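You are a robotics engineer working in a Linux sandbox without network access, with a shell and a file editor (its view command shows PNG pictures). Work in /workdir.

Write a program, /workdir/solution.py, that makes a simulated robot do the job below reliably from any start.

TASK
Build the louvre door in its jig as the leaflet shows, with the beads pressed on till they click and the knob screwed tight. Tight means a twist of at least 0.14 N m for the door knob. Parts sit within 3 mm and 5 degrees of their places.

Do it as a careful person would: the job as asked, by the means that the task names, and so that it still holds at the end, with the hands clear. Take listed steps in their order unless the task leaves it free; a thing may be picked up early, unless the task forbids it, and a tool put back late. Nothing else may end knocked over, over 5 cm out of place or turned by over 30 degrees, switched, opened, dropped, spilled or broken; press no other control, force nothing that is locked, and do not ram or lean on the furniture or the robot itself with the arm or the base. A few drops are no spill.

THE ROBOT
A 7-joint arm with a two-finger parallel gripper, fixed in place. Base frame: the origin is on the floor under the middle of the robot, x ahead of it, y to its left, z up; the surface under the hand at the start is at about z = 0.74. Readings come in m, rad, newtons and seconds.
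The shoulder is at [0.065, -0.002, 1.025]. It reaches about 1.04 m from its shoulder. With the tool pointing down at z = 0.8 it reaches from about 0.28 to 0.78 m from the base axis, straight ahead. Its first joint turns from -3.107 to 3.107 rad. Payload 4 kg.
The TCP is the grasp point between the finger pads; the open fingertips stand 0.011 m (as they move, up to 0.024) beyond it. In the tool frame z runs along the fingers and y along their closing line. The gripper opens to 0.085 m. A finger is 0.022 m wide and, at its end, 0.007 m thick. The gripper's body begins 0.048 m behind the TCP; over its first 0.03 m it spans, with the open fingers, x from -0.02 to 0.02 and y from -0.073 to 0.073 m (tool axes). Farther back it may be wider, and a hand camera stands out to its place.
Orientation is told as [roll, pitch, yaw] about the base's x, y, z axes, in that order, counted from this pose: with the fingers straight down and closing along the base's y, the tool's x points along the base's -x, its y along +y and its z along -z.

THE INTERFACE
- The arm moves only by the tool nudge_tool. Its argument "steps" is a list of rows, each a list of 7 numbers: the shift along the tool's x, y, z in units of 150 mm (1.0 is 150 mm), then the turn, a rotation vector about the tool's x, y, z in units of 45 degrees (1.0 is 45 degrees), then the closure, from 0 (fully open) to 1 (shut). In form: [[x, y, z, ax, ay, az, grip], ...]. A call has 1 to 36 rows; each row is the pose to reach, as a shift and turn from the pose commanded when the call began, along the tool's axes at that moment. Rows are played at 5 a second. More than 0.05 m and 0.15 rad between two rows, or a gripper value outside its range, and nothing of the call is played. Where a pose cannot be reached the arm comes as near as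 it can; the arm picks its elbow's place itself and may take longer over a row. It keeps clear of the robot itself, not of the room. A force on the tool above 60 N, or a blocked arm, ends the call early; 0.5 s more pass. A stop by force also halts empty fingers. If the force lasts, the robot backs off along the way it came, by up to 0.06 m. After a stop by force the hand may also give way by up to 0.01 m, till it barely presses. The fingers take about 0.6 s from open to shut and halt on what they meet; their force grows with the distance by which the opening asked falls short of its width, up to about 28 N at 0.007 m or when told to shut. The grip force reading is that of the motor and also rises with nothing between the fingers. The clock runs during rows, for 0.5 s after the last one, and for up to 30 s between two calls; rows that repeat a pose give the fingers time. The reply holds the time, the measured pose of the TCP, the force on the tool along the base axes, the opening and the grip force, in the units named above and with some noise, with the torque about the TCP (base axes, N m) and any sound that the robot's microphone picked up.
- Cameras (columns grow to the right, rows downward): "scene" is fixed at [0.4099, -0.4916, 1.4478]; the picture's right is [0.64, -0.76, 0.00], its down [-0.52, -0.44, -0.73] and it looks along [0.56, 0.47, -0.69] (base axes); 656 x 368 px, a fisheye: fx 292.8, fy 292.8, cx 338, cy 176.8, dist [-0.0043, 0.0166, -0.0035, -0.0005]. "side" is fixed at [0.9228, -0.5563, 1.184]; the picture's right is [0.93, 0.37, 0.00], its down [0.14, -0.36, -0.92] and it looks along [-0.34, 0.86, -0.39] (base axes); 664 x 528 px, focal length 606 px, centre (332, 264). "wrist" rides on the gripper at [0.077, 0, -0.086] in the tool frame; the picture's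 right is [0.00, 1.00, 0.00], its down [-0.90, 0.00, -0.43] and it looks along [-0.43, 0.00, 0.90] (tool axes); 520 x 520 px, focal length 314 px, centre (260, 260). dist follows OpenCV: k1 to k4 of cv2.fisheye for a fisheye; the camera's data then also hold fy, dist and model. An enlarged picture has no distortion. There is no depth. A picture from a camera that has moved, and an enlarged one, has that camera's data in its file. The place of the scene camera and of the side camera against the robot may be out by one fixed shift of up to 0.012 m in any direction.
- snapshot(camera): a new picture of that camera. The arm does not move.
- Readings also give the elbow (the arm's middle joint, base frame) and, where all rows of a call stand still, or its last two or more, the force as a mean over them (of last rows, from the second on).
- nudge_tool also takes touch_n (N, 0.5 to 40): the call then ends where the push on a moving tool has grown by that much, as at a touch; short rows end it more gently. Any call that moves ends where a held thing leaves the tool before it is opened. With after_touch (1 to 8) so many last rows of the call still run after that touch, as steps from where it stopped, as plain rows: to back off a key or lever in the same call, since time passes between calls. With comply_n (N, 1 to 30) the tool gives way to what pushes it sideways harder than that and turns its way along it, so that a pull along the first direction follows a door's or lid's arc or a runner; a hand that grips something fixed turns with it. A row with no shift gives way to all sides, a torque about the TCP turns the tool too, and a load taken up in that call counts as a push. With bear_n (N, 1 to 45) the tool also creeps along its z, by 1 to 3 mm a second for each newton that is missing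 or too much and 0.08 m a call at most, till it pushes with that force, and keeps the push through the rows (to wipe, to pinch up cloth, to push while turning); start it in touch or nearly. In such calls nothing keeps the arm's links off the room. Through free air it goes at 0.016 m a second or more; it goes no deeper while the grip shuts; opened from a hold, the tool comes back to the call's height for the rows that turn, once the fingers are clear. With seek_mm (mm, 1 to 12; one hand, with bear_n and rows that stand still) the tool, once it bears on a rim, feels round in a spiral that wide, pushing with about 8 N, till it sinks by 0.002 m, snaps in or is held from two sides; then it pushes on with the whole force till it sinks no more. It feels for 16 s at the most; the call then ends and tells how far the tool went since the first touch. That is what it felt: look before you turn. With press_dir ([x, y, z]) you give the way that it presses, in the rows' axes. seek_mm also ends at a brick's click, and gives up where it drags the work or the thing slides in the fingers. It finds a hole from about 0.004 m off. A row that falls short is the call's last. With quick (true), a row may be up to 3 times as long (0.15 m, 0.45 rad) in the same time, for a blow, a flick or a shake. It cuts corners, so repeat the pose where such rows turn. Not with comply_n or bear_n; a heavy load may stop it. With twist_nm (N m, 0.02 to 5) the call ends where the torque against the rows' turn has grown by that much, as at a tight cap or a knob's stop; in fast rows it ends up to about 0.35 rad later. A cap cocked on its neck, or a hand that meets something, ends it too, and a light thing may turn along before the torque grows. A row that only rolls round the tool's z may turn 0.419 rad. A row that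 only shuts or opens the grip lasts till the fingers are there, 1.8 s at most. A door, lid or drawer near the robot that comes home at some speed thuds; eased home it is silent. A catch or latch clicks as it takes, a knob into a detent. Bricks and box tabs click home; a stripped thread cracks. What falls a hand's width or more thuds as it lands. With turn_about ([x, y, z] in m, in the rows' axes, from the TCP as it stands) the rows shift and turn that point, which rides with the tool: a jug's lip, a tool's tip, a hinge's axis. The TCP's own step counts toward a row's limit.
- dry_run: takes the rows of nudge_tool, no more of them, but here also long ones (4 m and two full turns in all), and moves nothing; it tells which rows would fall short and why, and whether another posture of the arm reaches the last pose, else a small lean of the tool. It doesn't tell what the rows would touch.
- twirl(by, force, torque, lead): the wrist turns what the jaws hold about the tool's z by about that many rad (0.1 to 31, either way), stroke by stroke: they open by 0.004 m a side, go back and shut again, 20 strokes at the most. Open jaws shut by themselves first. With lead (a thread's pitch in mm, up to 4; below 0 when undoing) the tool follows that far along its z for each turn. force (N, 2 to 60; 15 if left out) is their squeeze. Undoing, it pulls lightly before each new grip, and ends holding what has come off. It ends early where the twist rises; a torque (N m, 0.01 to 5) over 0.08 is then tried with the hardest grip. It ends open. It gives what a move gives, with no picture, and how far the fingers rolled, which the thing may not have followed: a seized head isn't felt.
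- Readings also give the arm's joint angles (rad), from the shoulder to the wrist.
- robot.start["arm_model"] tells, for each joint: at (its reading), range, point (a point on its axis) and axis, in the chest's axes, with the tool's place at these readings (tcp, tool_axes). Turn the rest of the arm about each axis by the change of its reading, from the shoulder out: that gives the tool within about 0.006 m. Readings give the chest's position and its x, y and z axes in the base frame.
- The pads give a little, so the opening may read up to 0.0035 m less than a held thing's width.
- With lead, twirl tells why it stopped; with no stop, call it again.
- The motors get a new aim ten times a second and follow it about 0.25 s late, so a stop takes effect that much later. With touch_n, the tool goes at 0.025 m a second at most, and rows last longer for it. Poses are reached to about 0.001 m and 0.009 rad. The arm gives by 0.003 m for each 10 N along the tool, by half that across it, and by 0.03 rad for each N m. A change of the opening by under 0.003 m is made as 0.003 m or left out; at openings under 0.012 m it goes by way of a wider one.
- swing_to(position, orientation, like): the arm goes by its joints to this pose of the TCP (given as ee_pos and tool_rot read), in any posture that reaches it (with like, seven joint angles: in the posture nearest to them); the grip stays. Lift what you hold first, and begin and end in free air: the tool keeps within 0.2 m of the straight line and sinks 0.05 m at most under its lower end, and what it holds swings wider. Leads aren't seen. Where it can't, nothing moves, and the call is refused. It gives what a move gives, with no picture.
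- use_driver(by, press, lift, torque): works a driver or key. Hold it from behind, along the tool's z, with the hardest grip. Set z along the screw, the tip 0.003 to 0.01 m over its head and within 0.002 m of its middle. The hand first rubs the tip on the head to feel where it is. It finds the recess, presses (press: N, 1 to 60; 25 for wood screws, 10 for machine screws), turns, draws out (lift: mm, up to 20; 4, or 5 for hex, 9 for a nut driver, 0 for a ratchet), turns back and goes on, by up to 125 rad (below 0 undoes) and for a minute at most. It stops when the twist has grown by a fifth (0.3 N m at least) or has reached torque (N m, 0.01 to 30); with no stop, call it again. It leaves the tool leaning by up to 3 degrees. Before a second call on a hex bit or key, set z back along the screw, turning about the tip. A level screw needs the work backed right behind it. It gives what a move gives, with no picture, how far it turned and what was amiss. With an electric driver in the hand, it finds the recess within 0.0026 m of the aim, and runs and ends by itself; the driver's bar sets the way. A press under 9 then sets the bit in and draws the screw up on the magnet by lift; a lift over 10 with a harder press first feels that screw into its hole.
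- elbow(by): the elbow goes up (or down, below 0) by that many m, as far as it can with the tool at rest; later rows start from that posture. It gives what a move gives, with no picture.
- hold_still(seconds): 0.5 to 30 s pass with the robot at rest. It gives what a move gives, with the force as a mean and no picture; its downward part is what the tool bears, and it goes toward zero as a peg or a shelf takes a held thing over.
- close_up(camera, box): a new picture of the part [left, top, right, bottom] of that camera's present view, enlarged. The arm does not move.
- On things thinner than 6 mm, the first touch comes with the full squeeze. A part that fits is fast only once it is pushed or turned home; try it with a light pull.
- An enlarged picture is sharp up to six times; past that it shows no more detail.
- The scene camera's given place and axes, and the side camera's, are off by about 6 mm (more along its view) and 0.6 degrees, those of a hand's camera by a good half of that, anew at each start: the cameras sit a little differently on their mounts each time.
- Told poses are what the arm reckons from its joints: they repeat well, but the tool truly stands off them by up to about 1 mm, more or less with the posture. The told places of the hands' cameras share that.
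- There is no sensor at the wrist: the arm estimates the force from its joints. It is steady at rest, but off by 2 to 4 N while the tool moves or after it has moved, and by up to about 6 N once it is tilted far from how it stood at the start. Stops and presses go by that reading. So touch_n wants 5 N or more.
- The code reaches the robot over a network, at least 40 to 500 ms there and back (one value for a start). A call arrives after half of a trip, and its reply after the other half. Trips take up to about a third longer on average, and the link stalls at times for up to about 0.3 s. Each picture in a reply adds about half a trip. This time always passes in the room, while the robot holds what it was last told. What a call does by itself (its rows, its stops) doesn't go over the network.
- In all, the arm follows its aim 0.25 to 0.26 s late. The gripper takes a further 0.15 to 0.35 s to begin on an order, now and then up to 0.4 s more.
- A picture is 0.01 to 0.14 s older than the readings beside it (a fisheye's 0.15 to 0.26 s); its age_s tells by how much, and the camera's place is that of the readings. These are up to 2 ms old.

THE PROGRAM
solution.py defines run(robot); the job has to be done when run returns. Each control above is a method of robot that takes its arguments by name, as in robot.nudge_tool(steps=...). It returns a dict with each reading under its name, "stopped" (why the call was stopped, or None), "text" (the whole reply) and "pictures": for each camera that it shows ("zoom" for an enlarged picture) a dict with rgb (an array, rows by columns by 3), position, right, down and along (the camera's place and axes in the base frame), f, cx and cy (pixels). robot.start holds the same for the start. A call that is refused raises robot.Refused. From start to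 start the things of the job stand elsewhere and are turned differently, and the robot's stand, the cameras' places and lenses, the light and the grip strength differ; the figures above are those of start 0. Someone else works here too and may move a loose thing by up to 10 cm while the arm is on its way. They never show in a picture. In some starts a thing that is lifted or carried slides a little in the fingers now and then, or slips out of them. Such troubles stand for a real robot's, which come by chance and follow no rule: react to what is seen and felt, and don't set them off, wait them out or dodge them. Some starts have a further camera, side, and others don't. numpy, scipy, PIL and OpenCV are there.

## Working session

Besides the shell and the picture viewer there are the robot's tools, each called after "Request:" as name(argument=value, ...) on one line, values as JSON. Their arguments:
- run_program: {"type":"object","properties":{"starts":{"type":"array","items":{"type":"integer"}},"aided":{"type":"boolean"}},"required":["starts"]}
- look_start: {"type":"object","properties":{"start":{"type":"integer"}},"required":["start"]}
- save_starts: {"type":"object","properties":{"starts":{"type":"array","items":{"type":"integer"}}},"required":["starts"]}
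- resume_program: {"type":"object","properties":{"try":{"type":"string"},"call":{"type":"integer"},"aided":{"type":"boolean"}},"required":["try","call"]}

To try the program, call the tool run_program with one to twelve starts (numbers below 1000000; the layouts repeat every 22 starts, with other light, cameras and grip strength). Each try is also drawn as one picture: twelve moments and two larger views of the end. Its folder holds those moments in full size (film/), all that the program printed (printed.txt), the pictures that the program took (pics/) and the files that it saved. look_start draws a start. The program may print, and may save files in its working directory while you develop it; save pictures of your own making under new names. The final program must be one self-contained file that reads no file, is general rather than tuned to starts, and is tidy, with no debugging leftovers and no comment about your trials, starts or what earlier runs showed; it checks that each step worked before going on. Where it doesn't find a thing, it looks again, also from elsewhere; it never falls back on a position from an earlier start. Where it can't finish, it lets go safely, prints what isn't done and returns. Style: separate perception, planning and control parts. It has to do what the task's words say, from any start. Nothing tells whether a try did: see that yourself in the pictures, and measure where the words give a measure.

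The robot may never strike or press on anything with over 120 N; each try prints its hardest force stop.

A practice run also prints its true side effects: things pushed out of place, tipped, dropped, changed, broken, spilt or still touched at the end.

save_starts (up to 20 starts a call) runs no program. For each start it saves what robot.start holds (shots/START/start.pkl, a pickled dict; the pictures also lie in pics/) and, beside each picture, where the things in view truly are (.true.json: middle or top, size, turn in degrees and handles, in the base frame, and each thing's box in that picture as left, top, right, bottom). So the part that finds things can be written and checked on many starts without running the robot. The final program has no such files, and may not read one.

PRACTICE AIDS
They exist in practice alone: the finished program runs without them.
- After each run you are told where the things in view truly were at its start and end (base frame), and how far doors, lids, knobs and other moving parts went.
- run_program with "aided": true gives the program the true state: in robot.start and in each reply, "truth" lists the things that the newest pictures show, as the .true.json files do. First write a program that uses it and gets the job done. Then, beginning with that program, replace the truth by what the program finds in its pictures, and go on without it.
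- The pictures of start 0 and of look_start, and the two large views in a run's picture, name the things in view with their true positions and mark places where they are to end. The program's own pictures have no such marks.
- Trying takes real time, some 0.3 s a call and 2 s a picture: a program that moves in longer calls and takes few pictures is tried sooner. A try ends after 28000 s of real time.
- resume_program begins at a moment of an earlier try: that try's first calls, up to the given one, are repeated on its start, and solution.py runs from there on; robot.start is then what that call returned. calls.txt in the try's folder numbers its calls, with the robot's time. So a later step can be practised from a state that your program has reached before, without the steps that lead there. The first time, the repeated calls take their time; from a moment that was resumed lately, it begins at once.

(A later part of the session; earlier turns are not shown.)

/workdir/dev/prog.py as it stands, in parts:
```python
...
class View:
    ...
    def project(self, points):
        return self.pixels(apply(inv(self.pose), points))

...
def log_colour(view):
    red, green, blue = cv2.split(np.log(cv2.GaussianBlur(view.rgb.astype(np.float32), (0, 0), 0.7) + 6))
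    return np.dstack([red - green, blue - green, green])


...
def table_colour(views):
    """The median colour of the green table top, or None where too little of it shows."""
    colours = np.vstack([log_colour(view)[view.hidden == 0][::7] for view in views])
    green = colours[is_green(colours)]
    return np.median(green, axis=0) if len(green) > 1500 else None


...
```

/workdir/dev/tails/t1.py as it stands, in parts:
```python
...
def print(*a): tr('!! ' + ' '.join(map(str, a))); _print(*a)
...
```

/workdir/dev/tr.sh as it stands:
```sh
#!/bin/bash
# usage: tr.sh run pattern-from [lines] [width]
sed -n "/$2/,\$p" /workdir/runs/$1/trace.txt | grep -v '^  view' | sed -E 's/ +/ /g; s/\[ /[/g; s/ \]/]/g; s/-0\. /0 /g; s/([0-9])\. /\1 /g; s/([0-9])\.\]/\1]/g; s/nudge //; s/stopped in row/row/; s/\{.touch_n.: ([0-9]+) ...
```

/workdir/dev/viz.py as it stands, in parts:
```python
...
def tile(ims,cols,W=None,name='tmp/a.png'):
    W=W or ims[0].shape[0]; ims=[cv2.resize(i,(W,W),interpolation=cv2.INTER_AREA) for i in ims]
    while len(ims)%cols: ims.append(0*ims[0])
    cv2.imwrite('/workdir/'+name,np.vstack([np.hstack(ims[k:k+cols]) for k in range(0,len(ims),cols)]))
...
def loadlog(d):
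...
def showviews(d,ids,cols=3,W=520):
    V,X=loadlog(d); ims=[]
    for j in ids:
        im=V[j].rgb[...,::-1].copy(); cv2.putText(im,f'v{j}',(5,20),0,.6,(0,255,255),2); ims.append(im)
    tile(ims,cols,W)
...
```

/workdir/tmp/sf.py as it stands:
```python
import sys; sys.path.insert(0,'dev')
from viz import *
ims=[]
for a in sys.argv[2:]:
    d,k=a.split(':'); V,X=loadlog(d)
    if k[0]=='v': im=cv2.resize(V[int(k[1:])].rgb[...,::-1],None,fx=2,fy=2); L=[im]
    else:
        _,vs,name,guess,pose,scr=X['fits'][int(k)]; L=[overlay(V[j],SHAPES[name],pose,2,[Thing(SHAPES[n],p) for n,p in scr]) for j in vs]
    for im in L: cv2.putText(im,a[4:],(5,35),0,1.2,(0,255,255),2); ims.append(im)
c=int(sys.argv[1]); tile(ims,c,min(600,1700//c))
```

```bash
cd /workdir; echo S12; dev/tr.sh 027_start12 '== 6 peg' 24; echo S16; dev/tr.sh 027_start16 '== 15 slat' 24; echo S5; dev/tr.sh 027_start5 '== 3 right' 50 | head -44; grep -n 'view' runs/027_start12/trace.txt | tail -2; grep -n 'view' runs/027_start16/trace.txt | tail -2
```

```text
S12
== 6 peg 3
 take peg at [-391 138 -5 0 0 90] (0, 30, 14, 45, -10, 0, 0) w=8.0
 #155 n=4 F=[-0.7 0.5 -0.5] gap=22.0 | err=[-0.4 -0.1 -0.8 0.1 0.1 0.2]
 #156 n=12 F=[-0.2 0 0.1] gap=22.0 | err=[0.6 0.7 -0.3 0.3 0.2 0.2]
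 fit47 peg v[45, 46] d=[-0.11 0.19 0 -0.37 0.74 -0] sup=0.94/0.00 n=61
 #159 n=12 T9 F=[-1.7 0.8 -0.4] gap=22.0 | err=[0.2 0.9 -0.8 0 0.1 0.1]
 #160 n=4 F=[-1.8 0.9 -0.1] gap=7.5 | err=[0.3 0.9 -1 0 0.2 0.1]
 #161 n=6 F=[-0.4 0.3 -1.5] gap=7.5 | err=[0.5 0.5 -1.1 0 0.2 0.1] part=[-391.6 138.6 30.7]
 #162 n=20 F=[-0.8 0.5 -0.5] gap=0.0 row 9: the held thing left the tool; the commanded pose is now the measured one 
!! peg 3: the peg has slipped out of the fingers
 #163 n=7 F=[-1.1 0.6 -0] gap=0.0 | err=[-0.5 -0.1 0.5 -0.2 0.1 0]
 #165 n=9 F=[0.3 0 0.1] gap=0.0 | err=[0.6 -0.1 -0.1 -0.1 0 0]
Traceback (most recent call last):
 File "solution.py", line 1726, in run
 b.build()
 ~~~~~~~^^
 File "solution.py", line 1439, in build
 while steps and self.attempt(*steps[0]):
 ~~~~~~~~~~~~^^^^^^^^^^^
 File "solution.py", line 1719, in _att
 return _attempt(s, name, *a)
 File "solution.py", line 1450, in attempt
 step(*arguments)
 ~~~~^^^^^^^^^^^^
S16
== 15 slat 8
 take slat at [423 -94 3 0 0 91] (0, 21, 7, 0, 0, 0, 0) w=6.0
 #327 n=4 F=[-0.2 0.8 0.6] gap=12.7 | err=[0 -0.4 0.3 -0.1 0 0]
 #328 n=13 F=[-1.8 3.3 -0.4] gap=12.7 | err=[-0.1 0 -0.3 -0.1 -0.1 -0.1]
 fit72 slat v[72] d=[-1.12 0.73 0.07 0 0 -1.27] sup=0.95/0.00 n=84
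 #330 n=12 T9 F=[-1.2 0.7 1.1] gap=12.7 | err=[0.4 0 -0.2 -0.1 -0.1 -0.4]
 #331 n=4 F=[-1 0.6 0.6] gap=6.0 | err=[0.5 0.1 -0.5 -0.1 -0.1 0.1]
 #332 n=7 F=[-0.2 3.9 -0.1] gap=6.0 | err=[0.7 0 -0.4 -0.2 -0.1 0.1] part=[422.9 -94.1 43.6]
 #333 n=12 F=[-1.2 0.6 -0.3] gap=6.0 | err=[0.2 0.2 0 -0.2 -0.1 0.1] part=[147.4 0.1 48]
 #334 n=12 T8 F=[-1.8 2.7 2] gap=6.0 row 8: TOUCH' | err=[0 0.2 -16.2 -0.1 -0.1 0.1] part=[147.3 -0.1 34.2]
 #335 n=2 F=[-2.9 1.3 1.3] gap=6.0 | err=[-0.1 -0.1 -0.3 -0.2 -0.1 0.1] part=[147.1 -0.2 45.3]
 #336 n=12 F=[0 -0.9 4.6] gap=6.0 | err=[0 0.2 0.3 -0.1 0.1 -0] part=[103.7 -16 45.1]
 fit73 slat v[73] d=[-0.42 0.04 0 -0.2 0 -0.1] sup=0.95/0.00 n=65
 #338 n=28 T14 F=[0.4 0.4 4.6] gap=6.0 | err=[-0.2 -0.6 0.3 0.1 -0.1 -0.3] part=[84.4 1 27.1]
 #339 n=7 T10 F=[0.6 1.1 4.7] gap=0.0 row 4: the held thing left the tool; the commanded pose is now the measured one 
!! slat 8: the slat has slipped out of the fingers
 #340 n=13 F=[-2.9 1.8 -0.1] gap=0.0 | err=[-0.1 -0.3 -0.5 -0.1 -0.2 0]
 #342 n=9 F=[-0.4 3.5 0] gap=0.0 | err=[-0.3 0.5 0.4 -0.1 0 -0.1]
Traceback (most recent call last):
 File "solution.py", line 1726, in run
 b.build()
 ~~~~~~~^^
 File "solution.py", line 1439, in build
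 while steps and self.attempt(*steps[0]):
S5
== 3 right rail
 #96 n=16 F=[0.4 -0.6 -0.3] gap=54.5 | err=[-0.1 1.1 1.3 -0.2 -0.1 -0]
 #97 n=3 F=[0 -0.6 -0.9] gap=54.5 | err=[0.5 -0.2 0.1 -0.2 0 -0]
 fit36 rail v[32] d=[0.58 0.29 -0.02 0 0 0.46] sup=0.99/0.89 n=208
 take rail at [335 229 -12 0 0 122] (0, 14, 20, 0, -40, -8, -12) w=42.0
 #99 n=4 F=[0.9 -0.2 0.1] gap=62.5 | err=[0.3 0 0.2 0.4 0.1 0.1]
 #100 n=15 F=[2.3 -0.7 -1.2] gap=62.5 | err=[0.6 -0.4 0.4 -0.3 0.1 0.2]
 fit37 rail v[33] d=[0.31 0.2 -0.27 0.03 0.01 0.04] sup=0.91/0.91 n=204
 #102 n=12 T9 F=[1 0.1 -0.5] gap=62.5 | err=[0.4 -0.9 0.2 0 0.1 -0]
 #103 n=4 F=[1.4 -0.7 0.3] gap=44.0 | err=[1.3 -0.4 -1.8 0 0.1 -0]
 #104 n=7 F=[1.7 0.1 -3.3] gap=44.0 | err=[0.4 -0.7 0.4 0.1 0 0] part=[334 229.7 33]
 #105 n=26 F=[2.3 -0.5 -3.4] gap=44.0 | err=[1.2 -0.8 -1.3 0.2 0.2 0.1] part=[-314 220.4 15.1]
 #106 n=3 F=[1.5 -0.2 -1.8] gap=44.0 | err=[0.3 0.5 -0.1 0.1 -0.3 -0.1] part=[-312.3 220.5 13.7]
 #107 n=22 T6 F=[1.3 -0.7 -1.2] gap=44.0 row 11: TOUCH' | err=[25.1 5.5 -27 0.2 -0.3 -0.1] part=[-312.5 221.2 -9.5]
 #108 n=4 F=[1.3 -0.6 -1.3] gap=61.5 | err=[0.6 0.3 0.6 0.2 -0.2 -0.1]
 #109 n=7 F=[2.2 -1 -1.9] gap=61.5 | err=[0.1 0.5 0.2 0.2 -0.1 -0.1]
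 #110 n=11 F=[0.2 -0.5 -0.4] gap=61.5 | err=[0.2 0 0.8 -0.2 0 -0.1]
 fit38 rail v[34] d=[0.65 0.09 0 0 0 -0.17] sup=0.99/0.90 n=200
 take rail at [-313 221 -12 0 0 106] (0, 14, 20, 0, 0, 0, 0) w=42.0
 #112 n=4 F=[0.3 -0.9 -0.5] gap=61.5 | err=[0.2 -0.1 0.3 -0.2 0 -0.1]
 #113 n=7 F=[-0.1 -1 -0.3] gap=61.5 | err=[-0.3 0.4 0.2 0 0.1 0.4]
 fit39 rail v[35] d=[0.12 -0.22 -0.39 0 -0.04 0.01] sup=0.99/0.92 n=267
 #115 n=12 T9 F=[0 -0.8 0.2] gap=61.5 | err=[-0.4 -0.2 0.2 0 0.1 0.4]
 #116 n=4 F=[0 0.2 -0.5] gap=42.0 | err=[0 -0.3 0.2 0 0 -0]
 #117 n=7 F=[-0.9 -0.2 -0.9] gap=0.0 row 5: the held thing left the tool; the commanded pose is now the measured one 
!! right rail: the rail has slipped out of the fingers
 #118 n=7 F=[0.1 0.5 -0.4] gap=0.0 | err=[-0.2 -0.2 -0.3 -0.2 0.2 0]
 fit40 rail v[36] d=[0.09 -0.65 0.01 0 0 0.49] sup=0.98/0.84 n=167
 take rail at [-313 221 -12 0 0 106] (0, 14, 20, 0, 0, 0, 0) w=42.0
 #120 n=4 F=[0.2 0.8 -0.4] gap=62.5 | err=[-0.1 -0.3 0 -0.1 0.2 0]
 #121 n=7 F=[0.2 -0.4 -0.8] gap=62.5 | err=[-0.5 -0.3 0.3 0.2 -0.2 -0.2]
 fit41 rail v[37] d=[0.35 -0.13 -0.31 0 -0.06 0.01] sup=0.99/0.92 n=265
 #123 n=12 T9 F=[-0.3 0 0.8] gap=62.5 | err=[-0.4 -0.1 0.1 0.2 -0.2 -0.2]
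 #124 n=4 F=[0.1 -0.1 0.9] gap=42.0 | err=[-0.4 0.1 -0.3 0 -0.2 -0.1]
 #125 n=7 F=[0.5 0.1 -2.5] gap=42.0 | err=[0 0.6 -0.4 0 -0.2 -0.1] part=[-312.7 221.8 33.5]
 #126 n=19 F=[-0.4 0.6 -1.1] gap=42.0 | err=[-0.6 -0.4 0.2 0 0 0.2] part=[146.6 -0.7 37.8]
 fit42 rail v[38] d=[0.39 -0.21 -0.9 0 -0.32 -0.07] sup=0.93/0.86 n=224
 #128 n=22 T14 F=[0.3 0.1 -1.8] gap=42.0 | err=[-0.2 0.2 0.2 0.1 0 -0.2] part=[148.3 1.2 11.6]
 #129 n=10 T14 F=[-0.9 -0.1 0.8] gap=42.0 row 10: TOUCH' | err=[-0.7 0.3 -7.8 0.2 0.2 0] part=[147.2 -0.5 -0.2]
 #130 n=4 F=[-1 -0.1 0.8] gap=54.5 | err=[-0.6 0.3 0 0.2 0.2 0]
 #131 n=7 F=[-0.2 -0.3 -1.5] gap=54.5 | err=[-0.5 0.7 0.7 0.1 0.2 0]
 #132 n=3 F=[0.3 0.3 -1.7] gap=54.5 | err=[0 0 -0.3 0.1 0.2 0]
 fit43 rail v[39] d=[-0.75 -0.52 -0.17 0.01 0.04 -0.05] sup=0.98/0.92 n=262
== 4 peg 1
220:  view 47 q=[ 0.8  1.   0.1  0.5 -0.1  1.6  0. ]
222:  view 48 q=[ 0.9  0.4  0.1  1.9 -0.1  0.5  0.1]
447:  view 74 q=[-0.1  1.1 -1.4  1.1  1.1  1.6 -0.6]
449:  view 75 q=[-0.6  0.9 -1.7  2.2  1.2  1.1 -1.2]
```

```bash
cd /workdir; echo S20; dev/tr.sh 027_start20 '== 11 slat' 30; echo S6; dev/tr.sh 027_start6 '== 18 near' 36;  grep -n 'view' runs/027_start20/trace.txt | tail -3
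```

```text
S20
== 11 slat 4
 take slat at [319 -95 3 0 0 90] (0, 21, 7, 0, 0, 0, 0) w=6.0
 #262 n=4 F=[0.3 2.6 0.2] gap=12.8 | err=[0.2 -0.3 0 0.1 0 0.1]
 #263 n=13 F=[-0.3 0 0.8] gap=12.8 | err=[-0.3 0 -0.3 -0.1 -0.1 -0.1]
 fit60 slat v[62] d=[0.25 0.02 0.07 0 0 0.09] sup=0.96/0.00 n=88
 #265 n=12 T9 F=[0.1 -0.8 2.6] gap=12.8 | err=[0.6 -0.1 0.2 -0.1 -0.1 -0]
 #266 n=4 F=[0 -0.8 2.7] gap=6.1 | err=[0.6 0 0 -0.1 -0.1 -0]
 #267 n=6 F=[1.7 -0.6 -0.2] gap=6.1 | err=[0 0.1 0.1 -0.1 -0.1 -0] part=[319.7 -95.4 42.7]
 #268 n=9 F=[0.2 1.3 1.3] gap=6.1 | err=[-0.1 0.3 -0.1 0.2 0 -0.1] part=[147.1 -0.1 48.1]
 #269 n=12 T8 F=[-0.9 1.5 2.3] gap=6.1 row 10: TOUCH' | err=[0.3 0.3 -11.7 0.2 0 -0.1] part=[147.1 0.3 29.7]
 #270 n=2 F=[-0.3 0.8 -0.5] gap=6.1 | err=[0.3 0.5 0 0.2 0 -0.1] part=[147.3 0.3 45]
 #271 n=11 F=[0.6 0.8 -0.8] gap=6.1 | err=[0.6 0.7 0.3 -0.2 -0.2 -0] part=[0.1 -15.5 44.7]
 fit61 slat v[63] d=[-0.37 -0.02 0 0 0 0.17] sup=0.93/0.00 n=69
 #273 n=28 T14 F=[-1.2 -0.1 0.1] gap=6.1 | err=[-0.4 0.3 -0.2 0 0 -0.1] part=[-18.6 0.9 26.7]
 #274 n=7 T10 F=[0 0.6 -0.8] gap=6.1 | err=[0 0.3 0.2 -0.1 0.1 -0.1] part=[-29.4 0.1 15.8]
 #275 n=4 F=[-0.2 1.1 -0.1] gap=12.0 | err=[0 0.3 0.2 -0.1 0.1 -0.1]
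 #276 n=7 F=[-1.2 2.2 -1.2] gap=12.0 | err=[0.2 0.4 0.1 -0.1 0.1 -0.1]
 fit62 slat v[64] d=[0.35 -1.04 -0.12 0.01 -0.01 0.17] sup=0.55/0.00 n=82
!! slat 4: the slat does not lie as it should
 #278 n=12 F=[0.3 0.4 -0.1] gap=12.0 | err=[0.3 0.5 -0.5 0.2 0.1 0.1]
 #280 n=19 F=[-1 0.2 0.6] gap=12.0 | err=[-0.2 0.2 0.3 0 -0.1 -0.2]
Traceback (most recent call last):
 File "solution.py", line 1726, in run
 b.build()
 ~~~~~~~^^
 File "solution.py", line 1439, in build
 while steps and self.attempt(*steps[0]):
 ~~~~~~~~~~~~^^^^^^^^^^^
 File "solution.py", line 1719, in _att
 return _attempt(s, name, *a)
S6
== 18 near bead
 #403 n=13 F=[-0.5 0.4 -1.1] gap=0.0 | err=[1 0.3 0.8 0.1 -0.5 -0.1]
 #404 n=3 F=[-0.6 0.2 -0.2] gap=0.0 | err=[-0.1 -0.6 -0.2 -0.1 0 -0.1]
 #406 n=10 F=[-0.9 -0.4 0.4] gap=0.0 | err=[-0.1 0.4 -0.1 -0.3 -0.1 0.2]
 #408 n=8 F=[-1.8 -1.1 0.2] gap=0.0 | err=[-0.1 0.2 -0.4 -0.2 0.1 -0.1]
 fit86 bead v[85, 86] d=[1.61 0.78 -0.02 0.01 0 -0.07] sup=0.96/0.00 n=269
 fit87 bead v[85, 86] d=[-1.06 -1.26 0 0 0 0.01] sup=0.59/0.00 n=263
 fit88 bead v[85, 86] d=[1.61 2.36 0.01 0 0 -0.08] sup=0.66/0.00 n=259
 fit89 bead v[85, 86] d=[1.14 -1.47 0.01 -0.02 0 0.01] sup=0.53/0.00 n=262
 take bead at [344 73 -1 0 0 -180] (28, 1.5, 16, 180, 0, 0, 0) w=24.0
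 #410 n=4 F=[-2.7 -1.1 -0] gap=40.0 | err=[-0.1 0.2 -0.1 -0.2 0.1 -0.1]
 #411 n=19 F=[-0.1 -1.9 -0.9] gap=40.0 | err=[-0.2 0.2 0.7 0 0.1 -0.1]
 fit90 bead v[87] d=[0.25 -0.19 0.14 0 0 -0.03] sup=0.97/0.00 n=158
 #413 n=11 T9 F=[0.5 -1.7 0.1] gap=40.0 | err=[0.1 0 0.6 0 0.1 -0.1]
 #414 n=4 F=[0.6 -1.8 0.3] gap=24.1 | err=[0 -0.1 0.2 0 0.2 -0.1]
 #415 n=5 F=[0.3 -1.6 -1.3] gap=24.1 | err=[0.4 -0.5 -0.2 0 0.1 -0.1] part=[343.8 74 29.6]
 #416 n=15 F=[0.1 -0.7 -1.6] gap=24.1 | err=[0.7 0.4 0.7 0 0 -0.2] part=[0.7 -102.8 61.3]
 fit91 bead v[88] d=[0.13 0.37 -0.59 0.06 -0.26 -0.09] sup=0.96/0.00 n=158
 fit92 knob stile v[88] d=[3.15 -1.27 0 0 0 0.2] sup=0.73/0.74 n=88
 #418 n=3 F=[-1.7 -1 -1.6] gap=24.1 | err=[0.7 -0.3 0.6 0.1 0.1 0.1] part=[3.8 -79.4 59.5]
 #419 n=27 T10 F=[-0.7 -1 0.4] gap=24.1 row 21: TOUCH' | err=[0.3 -0.5 -13.5 0.1 0.1 0.1] part=[3.4 -79.3 35.6]
 #420 n=13 {'bear_n': 12, 'press_dir': [-0.004904855636500285, 0.0012244920255305993, 0.9999872214235864]} F=[-2.7 -2.8 11.2] gap=24.1 | err=[0.4 -0.6 0 0.1 0.1 0.1] part=[3.5 -79.2 35.6]
 #421 n=13 {'bear_n': 12, 'press_dir': [-0.005999964000064799, 0.002999941500245024, 0.9999775001383744], 'seek_mm': 4} F=[-0.5 -1.9 6.8] gap=24.1 row 13: it sank and bears again, or is held from two sides; the commanded pose is n
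 #422 n=4 F=[1.4 -2.2 -0.9] gap=35.5 | err=[0 0 0.1 0 0 0]
 #423 n=7 F=[0 -1.8 0.1] gap=35.5 | err=[-0.1 0.3 -0.2 0 -0.1 0.1]
 fit93 bead v[89] d=[3.06 -0.73 -0.14 0 -0.19 0.15] sup=0.92/0.00 n=160
!! near bead: the bead does not lie as it should
 #425 n=16 F=[-1 -2.4 -2] gap=35.5 | err=[0.1 -0.2 -0.1 -0.2 0 0.2]
 #427 n=7 F=[-1.6 -1.1 -2.6] gap=35.5 | err=[0.5 0.1 0 -0.3 0 0.3]
 #429 n=14 F=[-0.3 -0.3 0.4] gap=35.5 | err=[0 0 0.2 0.1 0.2 -0.2]
 #431 n=23 F=[-1 -2.1 -1.4] gap=35.5 | err=[0.3 0 0.3 0.1 -0.1 -0.1]
!! near bead: the bead is not to be seen
 #433 n=16 F=[0.5 -1.5 -3.9] gap=35.5 | err=[0.1 -0.4 0.3 0 0 0.1]
 #435 n=10 F=[-0.5 0 -1.4] gap=35.5 | err=[-0.1 -0.2 -0.2 -0.1 0 0.1]
 #437 n=10 F=[0.6 0.6 -1.6] gap=35.5 | err=[-1 -0.3 0.6 -0.1 -0.1 -0.1]
 #438 n=3 F=[-0.7 -0.2 -1.5] gap=35.5 | err=[0.3 0.2 -0.2 -0.1 -0.1 -0]
358:  view 64 q=[-0.9  1.1 -0.1  1.1 -0.4  1.6  0.9]
362:  view 65 q=[-0.2  0.5  0.2  1.5 -0.1  1.2  0.1]
364:  view 66 q=[-1.   0.6 -0.2  1.4 -0.2  1.3  2.1]
```

```bash
cd /workdir; python3 tmp/sf.py 3 027_start12:v47 027_start12:v48 027_start16:v74 027_start16:v75 027_start20:62 027_start20:v65 027_start6:92 027_start6:93 027_start6:v90
```

```text
(no output)
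```

View /workdir/tmp/a.png

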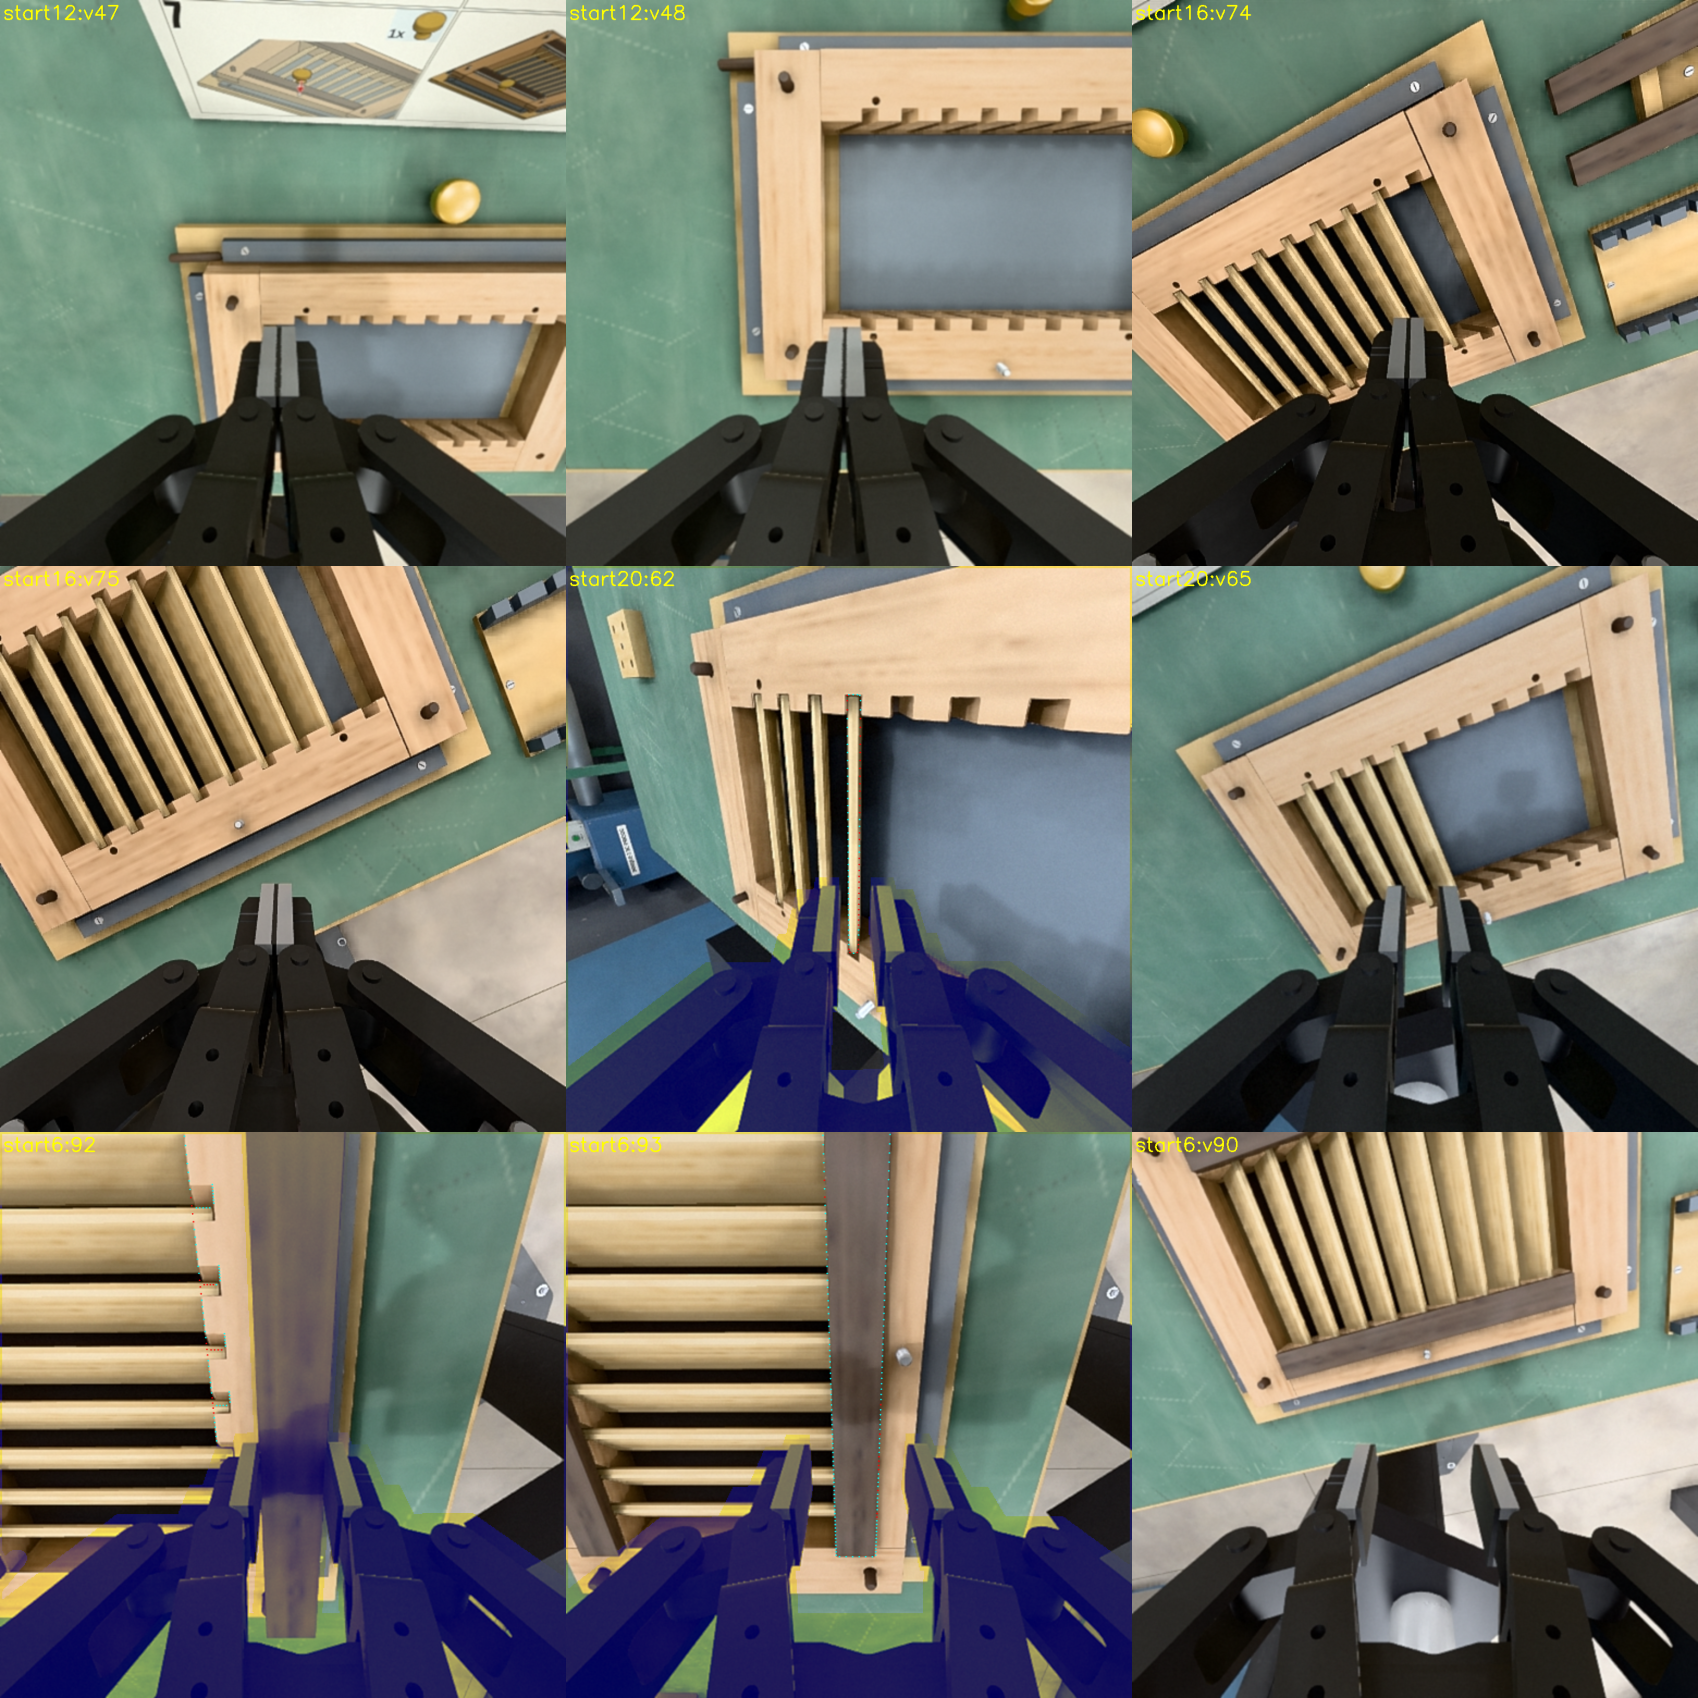

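```bash
cd /workdir; cat > tmp/st.py <<'EOF'
import re,glob,sys,numpy as np
np.set_printoptions(precision=2,suppress=True,linewidth=200)
R={}
for f in sorted(sum([glob.glob(f'runs/{r}_*/trace.txt') for r in sys.argv[1:]],[])):
    step='';k=0
    for l in open(f):
        if l.startswith('=='): step=re.sub(r'\d| left| right|first|second','',l[2:]).strip(); k=0
        if l.strip().startswith('take'): k=0; took=True
        m=re.match(r'\s+fit\d+ (.*) v\[.*\] d=\[(.*)\] sup=(\S+)/(\S+)',l)
        if m: R.setdefault((step,m[1],prev),[]).append([*map(float,m[2].split()),float(m[3]),float(m[4])])
        if re.match(r'\s+#',l): prev='held' if 'part=' in l else 'free'+('' if 'gap=0.0' not in l else '0')
for k,v in R.items():
    v=np.array(v); print(k,len(v),'mean',v.mean(0)[:6],'max',abs(v).max(0)[:6],'sup',np.percentile(v[:,6],[0,5,50]))
for k in R:
    if 'bead' in k[0] and 'stile' in k[1]: print(k); print(np.array(R[k])[:,[0,1,5,6,7]])
EOF
python3 tmp/st.py 027; dev/tr.sh 027_start18 '== 3 right' 400 | grep -v '#' | head -30; python3 - <<'EOF'
import sys; sys.path.insert(0,'dev')
from viz import *
V,X=loadlog('027_start18')
p=np.array([967,168,755.])
sc=[(i,V[i].project(p)) for i in range(0,14)]
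ids=[i for i,q in sc if 20<q[0]<500 and 20<q[1]<330]; print(ids)
showviews('027_start18',ids[:4],2,700)
EOF
```

```text
('stile', 'knob stile', 'free') 97 mean [ 0.18 -0.02  0.03 -0.01 -0.01 -0.01] max [7.43 2.86 0.77 0.09 0.23 2.07] sup [0.09 0.4  0.81]
('stile', 'plain stile', 'free') 133 mean [-0.05  0.09  0.01  0.01 -0.   -0.06] max [7.57 5.72 0.64 0.09 0.23 1.44] sup [0.1  0.44 0.76]
('stile', 'plain stile', 'held') 12 mean [-0.09  0.11 -0.73  0.56  0.11 -0.07] max [1.06 0.46 5.9  1.26 0.44 0.22] sup [0.87 0.88 0.9 ]
('stile', 'knob stile', 'held') 12 mean [-0.27 -0.34  0.07 -0.41  0.15  0.02] max [1.35 0.8  0.83 0.99 0.56 0.25] sup [0.82 0.83 0.89]
('rail', 'rail', 'free') 90 mean [ 0.15  0.08 -0.11 -0.   -0.01 -0.01] max [2.86 1.9  1.45 0.03 0.34 1.34] sup [0.83 0.91 0.99]
('rail', 'rail', 'held') 23 mean [ 0.06 -0.18 -0.57 -0.   -0.02 -0.  ] max [1.07 0.51 2.65 0.17 0.5  0.2 ] sup [0.93 0.94 0.97]
('peg', 'peg block', 'free') 55 mean [-0.6   0.64 -0.01  0.    0.   -2.98] max [6.41 5.4  0.02 0.   0.   5.51] sup [0.5  0.9  0.94]
('peg', 'peg', 'free') 43 mean [ 0.2   0.08 -0.   -0.14  0.26  0.  ] max [0.6  0.4  0.01 0.99 1.1  0.  ] sup [0.91 0.93 0.95]
('peg', 'peg', 'held') 42 mean [-0.17 -0.07 -0.09  0.08  0.88  0.  ] max [1.8  0.75 2.69 1.24 3.05 0.02] sup [0.87 0.89 0.95]
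('peg', 'rail', 'held') 42 mean [ 0.02  0.17  0.    0.    0.   -0.16] max [1.04 2.   0.03 0.   0.   1.28] sup [0.74 0.79 0.94]
('slat', 'slat', 'free') 167 mean [ 0.42 -0.25  0.09  0.   -0.   -0.09] max [2.64 1.67 0.3  0.23 0.03 1.3 ] sup [0.55 0.72 0.94]
('slat', 'slat', 'held') 84 mean [ 0.07 -0.08  0.01 -0.02  0.   -0.12] max [1.03 0.35 0.01 0.25 0.   0.38] sup [0.7  0.84 0.94]
('far bead', 'bead', 'free0') 32 mean [-0.09 -0.8   0.    0.01  0.    0.23] max [3.19 4.22 0.04 0.04 0.   0.77] sup [0.35 0.49 0.66]
('far bead', 'bead', 'free') 26 mean [ 0.04 -0.34  0.13  0.   -0.    0.14] max [3.26 2.38 0.91 0.05 0.07 0.71] sup [0.63 0.63 0.93]
('far bead', 'bead', 'held') 8 mean [ 0.16  0.12 -0.24  0.03  0.41 -0.07] max [1.57 0.32 1.63 0.16 0.59 0.33] sup [0.93 0.94 0.96]
('far bead', 'plain stile', 'held') 8 mean [-0.9   0.2  -0.    0.    0.    0.01] max [1.55 0.8  0.01 0.   0.   0.06] sup [0.79 0.8  0.85]
('near bead', 'bead', 'free0') 28 mean [ 0.4  -0.71  0.    0.01  0.   -0.08] max [3.16 2.97 0.02 0.03 0.   0.46] sup [0.35 0.41 0.91]
('near bead', 'bead', 'free') 40 mean [-0.12 -0.17 -0.01  0.   -0.02  0.11] max [3.06 3.18 0.58 0.03 0.19 0.83] sup [0.36 0.56 0.82]
('near bead', 'bead', 'held') 8 mean [ 0.08  0.16 -1.64  0.02 -0.14 -0.05] max [0.54 0.37 3.34 0.15 0.82 0.32] sup [0.93 0.94 0.97]
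('near bead', 'knob stile', 'held') 8 mean [-0.17 -0.48  0.    0.    0.    0.07] max [3.15 1.27 0.01 0.   0.   0.21] sup [0.73 0.75 0.81]
('knob', 'knob', 'free0') 30 mean [-1.51 -2.11 -0.01  0.    0.    0.8 ] max [7.01 7.1  0.01 0.   0.   4.94] sup [0.59 0.73 0.91]
('knob', 'knob', 'free') 18 mean [-1.58  0.37 -0.01 -0.   -0.    0.1 ] max [7.35 6.05 0.13 0.02 0.01 3.3 ] sup [0.84 0.93 0.97]
('knob', 'knob', 'held') 19 mean [-0.18  0.41  2.9   0.    0.    0.  ] max [4.03 3.48 8.63 0.   0.   0.  ] sup [0.32 0.37 0.74]
('rail', 'rail', 'free0') 1 mean [ 0.09 -0.65  0.01  0.    0.    0.49] max [0.09 0.65 0.01 0.   0.   0.49] sup [0.98 0.98 0.98]
('far bead', 'plain stile', 'held')
[[-0.88  0.5   0.03  0.86  0.88]
 [-1.55  0.8  -0.04  0.82  0.9 ]
 [-1.32  0.65 -0.01  0.86  0.93]
 [-0.09  0.39  0.02  0.85  0.92]
 [-0.6   0.03 -0.01  0.85  0.93]
 [-1.52 -0.71  0.06  0.87  0.92]
 [-0.95 -0.1  -0.01  0.79  0.86]
 [-0.31  0.07  0.05  0.85  0.89]]
('near bead', 'knob stile', 'held')
[[-0.75 -0.14  0.12  0.83  0.86]
 [-0.92 -0.42  0.04  0.81  0.94]
 [-0.79 -0.34  0.06  0.8   0.88]
 [-0.31 -0.4  -0.01  0.83  0.93]
 [-0.21 -0.71 -0.04  0.81  0.87]
 [ 3.15 -1.27  0.2   0.73  0.74]
 [-0.7  -0.5  -0.05  0.87  0.91]
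 [-0.81 -0.07  0.21  0.79  0.83]]
== 3 right rail
!! right rail: no rail is to be found
!! right rail: no rail is to be found
!! right rail: no rail is to be found
!! right rail: no rail is to be found
!! right rail: no rail is to be found
!! right rail: the rail is not to be seen
!! right rail: no rail is to be found
== 21 clearing off
!! Not done: right rail, peg 1, peg 2, peg 3, peg 4, slat 1, slat 2, slat 3, slat 4, slat 5, slat 6, slat 7, slat 8, slat 9, far bead, near bead, knob, tightening the knob
[6, 7]
```

View /workdir/tmp/a.png

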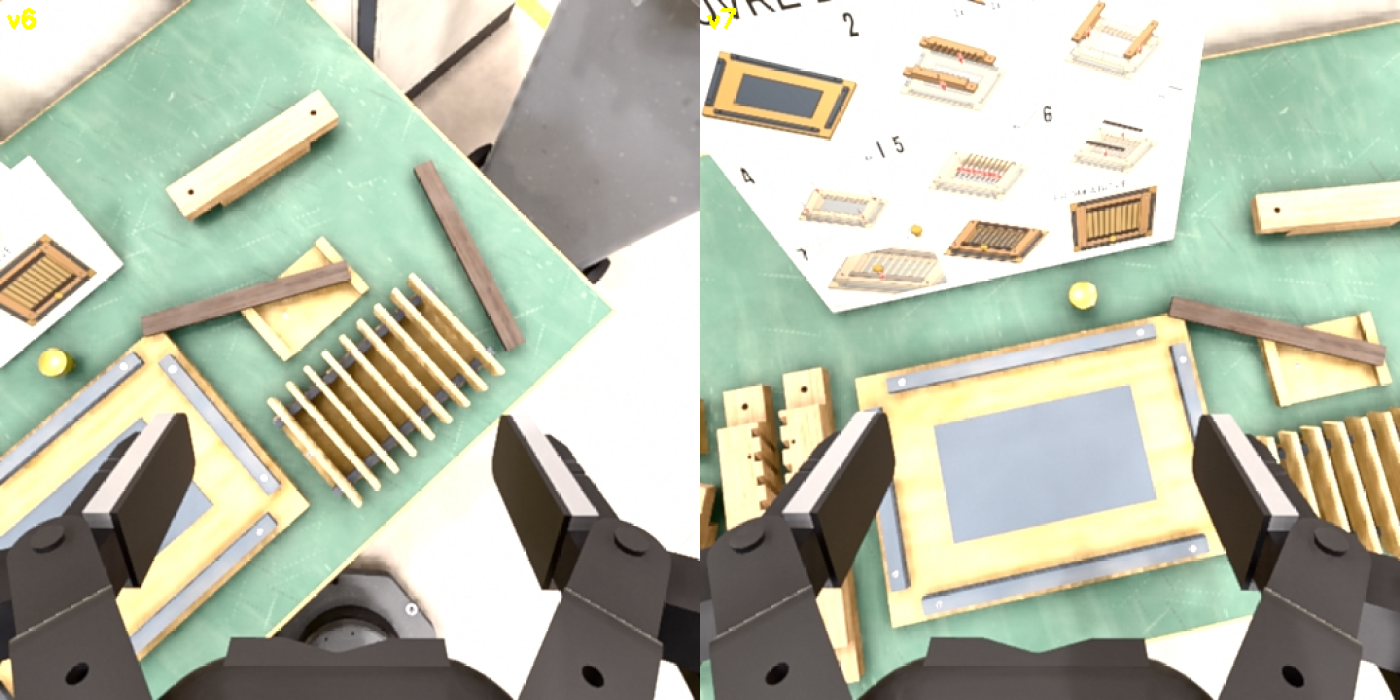

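```bash
cd /workdir; cat > tmp/c1.py <<'EOF'
import sys; sys.path.insert(0,'dev')
from viz import *
V,X=loadlog('027_start18')
print(V.optics.table_colour)
ims=[]
for i in (6,7):
    v=V[i]; m=v.materials
    ims+= [v.rgb[...,::-1].copy(), (np.dstack([m[...,5],m[...,0],m[...,1]])*255).astype(np.uint8)]
    q=v.project(np.array([967,168,770.])).astype(int); print(v.rgb[q[1]-2:q[1]+3,q[0]].tolist(), (log_colour(v)[q[1],q[0]]-V.optics.table_colour), table_colour([v]))
print([ (n,p[:3,3].round()) for n,p in X['things'] if n not in('slat','peg')])
tile(ims,2,600)
EOF
python3 tmp/c1.py; sed -n 1,75p runs/027_start18/trace.txt | grep -v '#' | head -40
```

```text
[-0.2  -0.14  5.34]
[[255, 255, 232], [255, 255, 227], [255, 255, 224], [254, 254, 223], [255, 255, 226]] [0.2  0.02 0.22] [-0.2  -0.14  5.39]
[[255, 255, 234], [255, 255, 228], [255, 254, 222], [254, 254, 221], [255, 255, 224]] [0.2  0.01 0.22] [-0.21 -0.14  5.35]
[('leaflet', array([682., 470., 740.])), ('jig', array([522., 307., 752.])), ('fences', array([522., 307., 752.])), ('slat rack', array([695.,  -5., 740.])), ('bead', array([864., -97., 752.])), ('bead', array([795., 160., 752.])), ('peg block', array([318., 683., 740.])), ('bead rest', array([795.,  95., 740.])), ('knob', array([704., 376., 740.])), ('knob stile', array([459., 245., 752.])), ('plain stile', array([584., 369., 752.])), ('rail', array([418., 411., 752.]))]
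== -1 finding the kit
  view 0 q=[-0.7  0.2 -0.9  1.4  0.2  1.4 -0.2]
  view 1 q=[-0.3  0.2 -1.1  1.4  0.2  1.5 -0.2]
  view 2 q=[ 0.2  0.3 -1.3  1.4  0.3  1.5 -0.3]
  view 3 q=[ 0.7  0.3 -1.3  1.4  0.4  1.5 -0.3]
  view 4 q=[ 1.2  0.6 -1.7  1.4  0.7  1.6 -0.6]
  view 5 q=[-1.4  0.7 -1.9  1.4  0.8  1.8 -0.8]
  view 6 q=[-0.7  0.8 -1.7  1.4  1.2  1.3 -0.7]
  view 7 q=[-0.2  0.8 -1.6  1.4  1.2  1.3 -0.7]
  view 8 q=[ 0.4  0.8 -1.6  1.4  1.2  1.3 -0.7]
  view 9 q=[ 0.9  0.8 -1.6  1.4  1.1  1.3 -0.7]
  view 10 q=[-0.2  0.9 -1.6  1.7  1.2  1.2 -0.8]
  view 11 q=[ 0.4  1.3 -1.4  0.9  1.3  1.6  1.1]
  view 12 q=[ 0.1  1.1 -1.6  1.1  1.1  1.8  1. ]
  view 13 q=[ 0.1  0.9 -1.4  1.   0.9  1.8 -0.3]
  view 14 q=[-0.5  1.1 -1.3  1.7  1.1  1.3 -0.3]
  view 15 q=[ 0.1  0.9 -1.1  1.1  0.7  1.5 -1.8]
  view 16 q=[-0.2  0.6 -1.8  1.4  0.7  1.7 -0.7]
  view 17 q=[ 0.3  0.6 -1.7  1.4  0.7  1.7 -0.6]
  view 18 q=[ 0.8  0.5 -1.7  1.4  0.6  1.6 -0.6]
  view 19 q=[-0.7  0.6 -1.8  1.4  0.8  1.7 -0.7]
  view 20 q=[-1.2  0.7 -1.9  1.4  0.8  1.8 -0.8]
  view 21 q=[-1.7  0.7 -1.9  1.4  0.8  1.8 -0.8]
  view 22 q=[-1.   0.8 -1.7  1.4  1.2  1.3 -0.7]
  view 23 q=[-0.5  0.8 -1.6  1.4  1.2  1.3 -0.7]
  view 24 q=[ 0.   0.8 -1.6  1.4  1.2  1.3 -0.7]
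  view 25 q=[ 0.5  0.8 -1.6  1.4  1.1  1.3 -0.7]
  view 26 q=[ 1.   0.8 -1.6  1.4  1.1  1.3 -0.7]
== 0 first stile
  view 27 q=[ 0.6  0.9 -1.4  0.9  1.   1.8 -0.5]
  fit6 knob stile v[27] d=[-2.78  0.22 -0.    0.   -0.   -0.31] sup=0.64/0.55 n=198
  fit7 knob stile v[27] d=[-1.28  0.15  0.    0.   -0.   -0.31] sup=0.46/0.05 n=202
  fit8 knob stile v[27] d=[ 2.23 -0.19  0.   -0.   -0.   -0.34] sup=0.50/0.05 n=196
  fit9 knob stile v[27] d=[ 1.8  -0.17  0.   -0.   -0.   -0.31] sup=0.48/0.07 n=202
  fit10 plain stile v[27] d=[-2.25  0.19  0.    0.    0.   -0.33] sup=0.49/0.05 n=198
  fit11 plain stile v[27] d=[-5.23  0.19  0.    0.   -0.   -0.32] sup=0.49/0.03 n=200
  fit12 plain stile v[27] d=[ 2.26 -0.19  0.   -0.   -0.   -0.33] sup=0.51/0.08 n=197
  fit13 plain stile v[27] d=[ 2.09 -0.16  0.   -0.   -0.   -0.31] sup=0.47/0.08 n=202
  view 28 q=[ 0.6  0.9 -1.4  1.   0.9  1.8 -0.5]
  fit14 knob stile v[28] d=[-6.77  2.85  0.    0.    0.    0.13] sup=0.86/0.79 n=211
```

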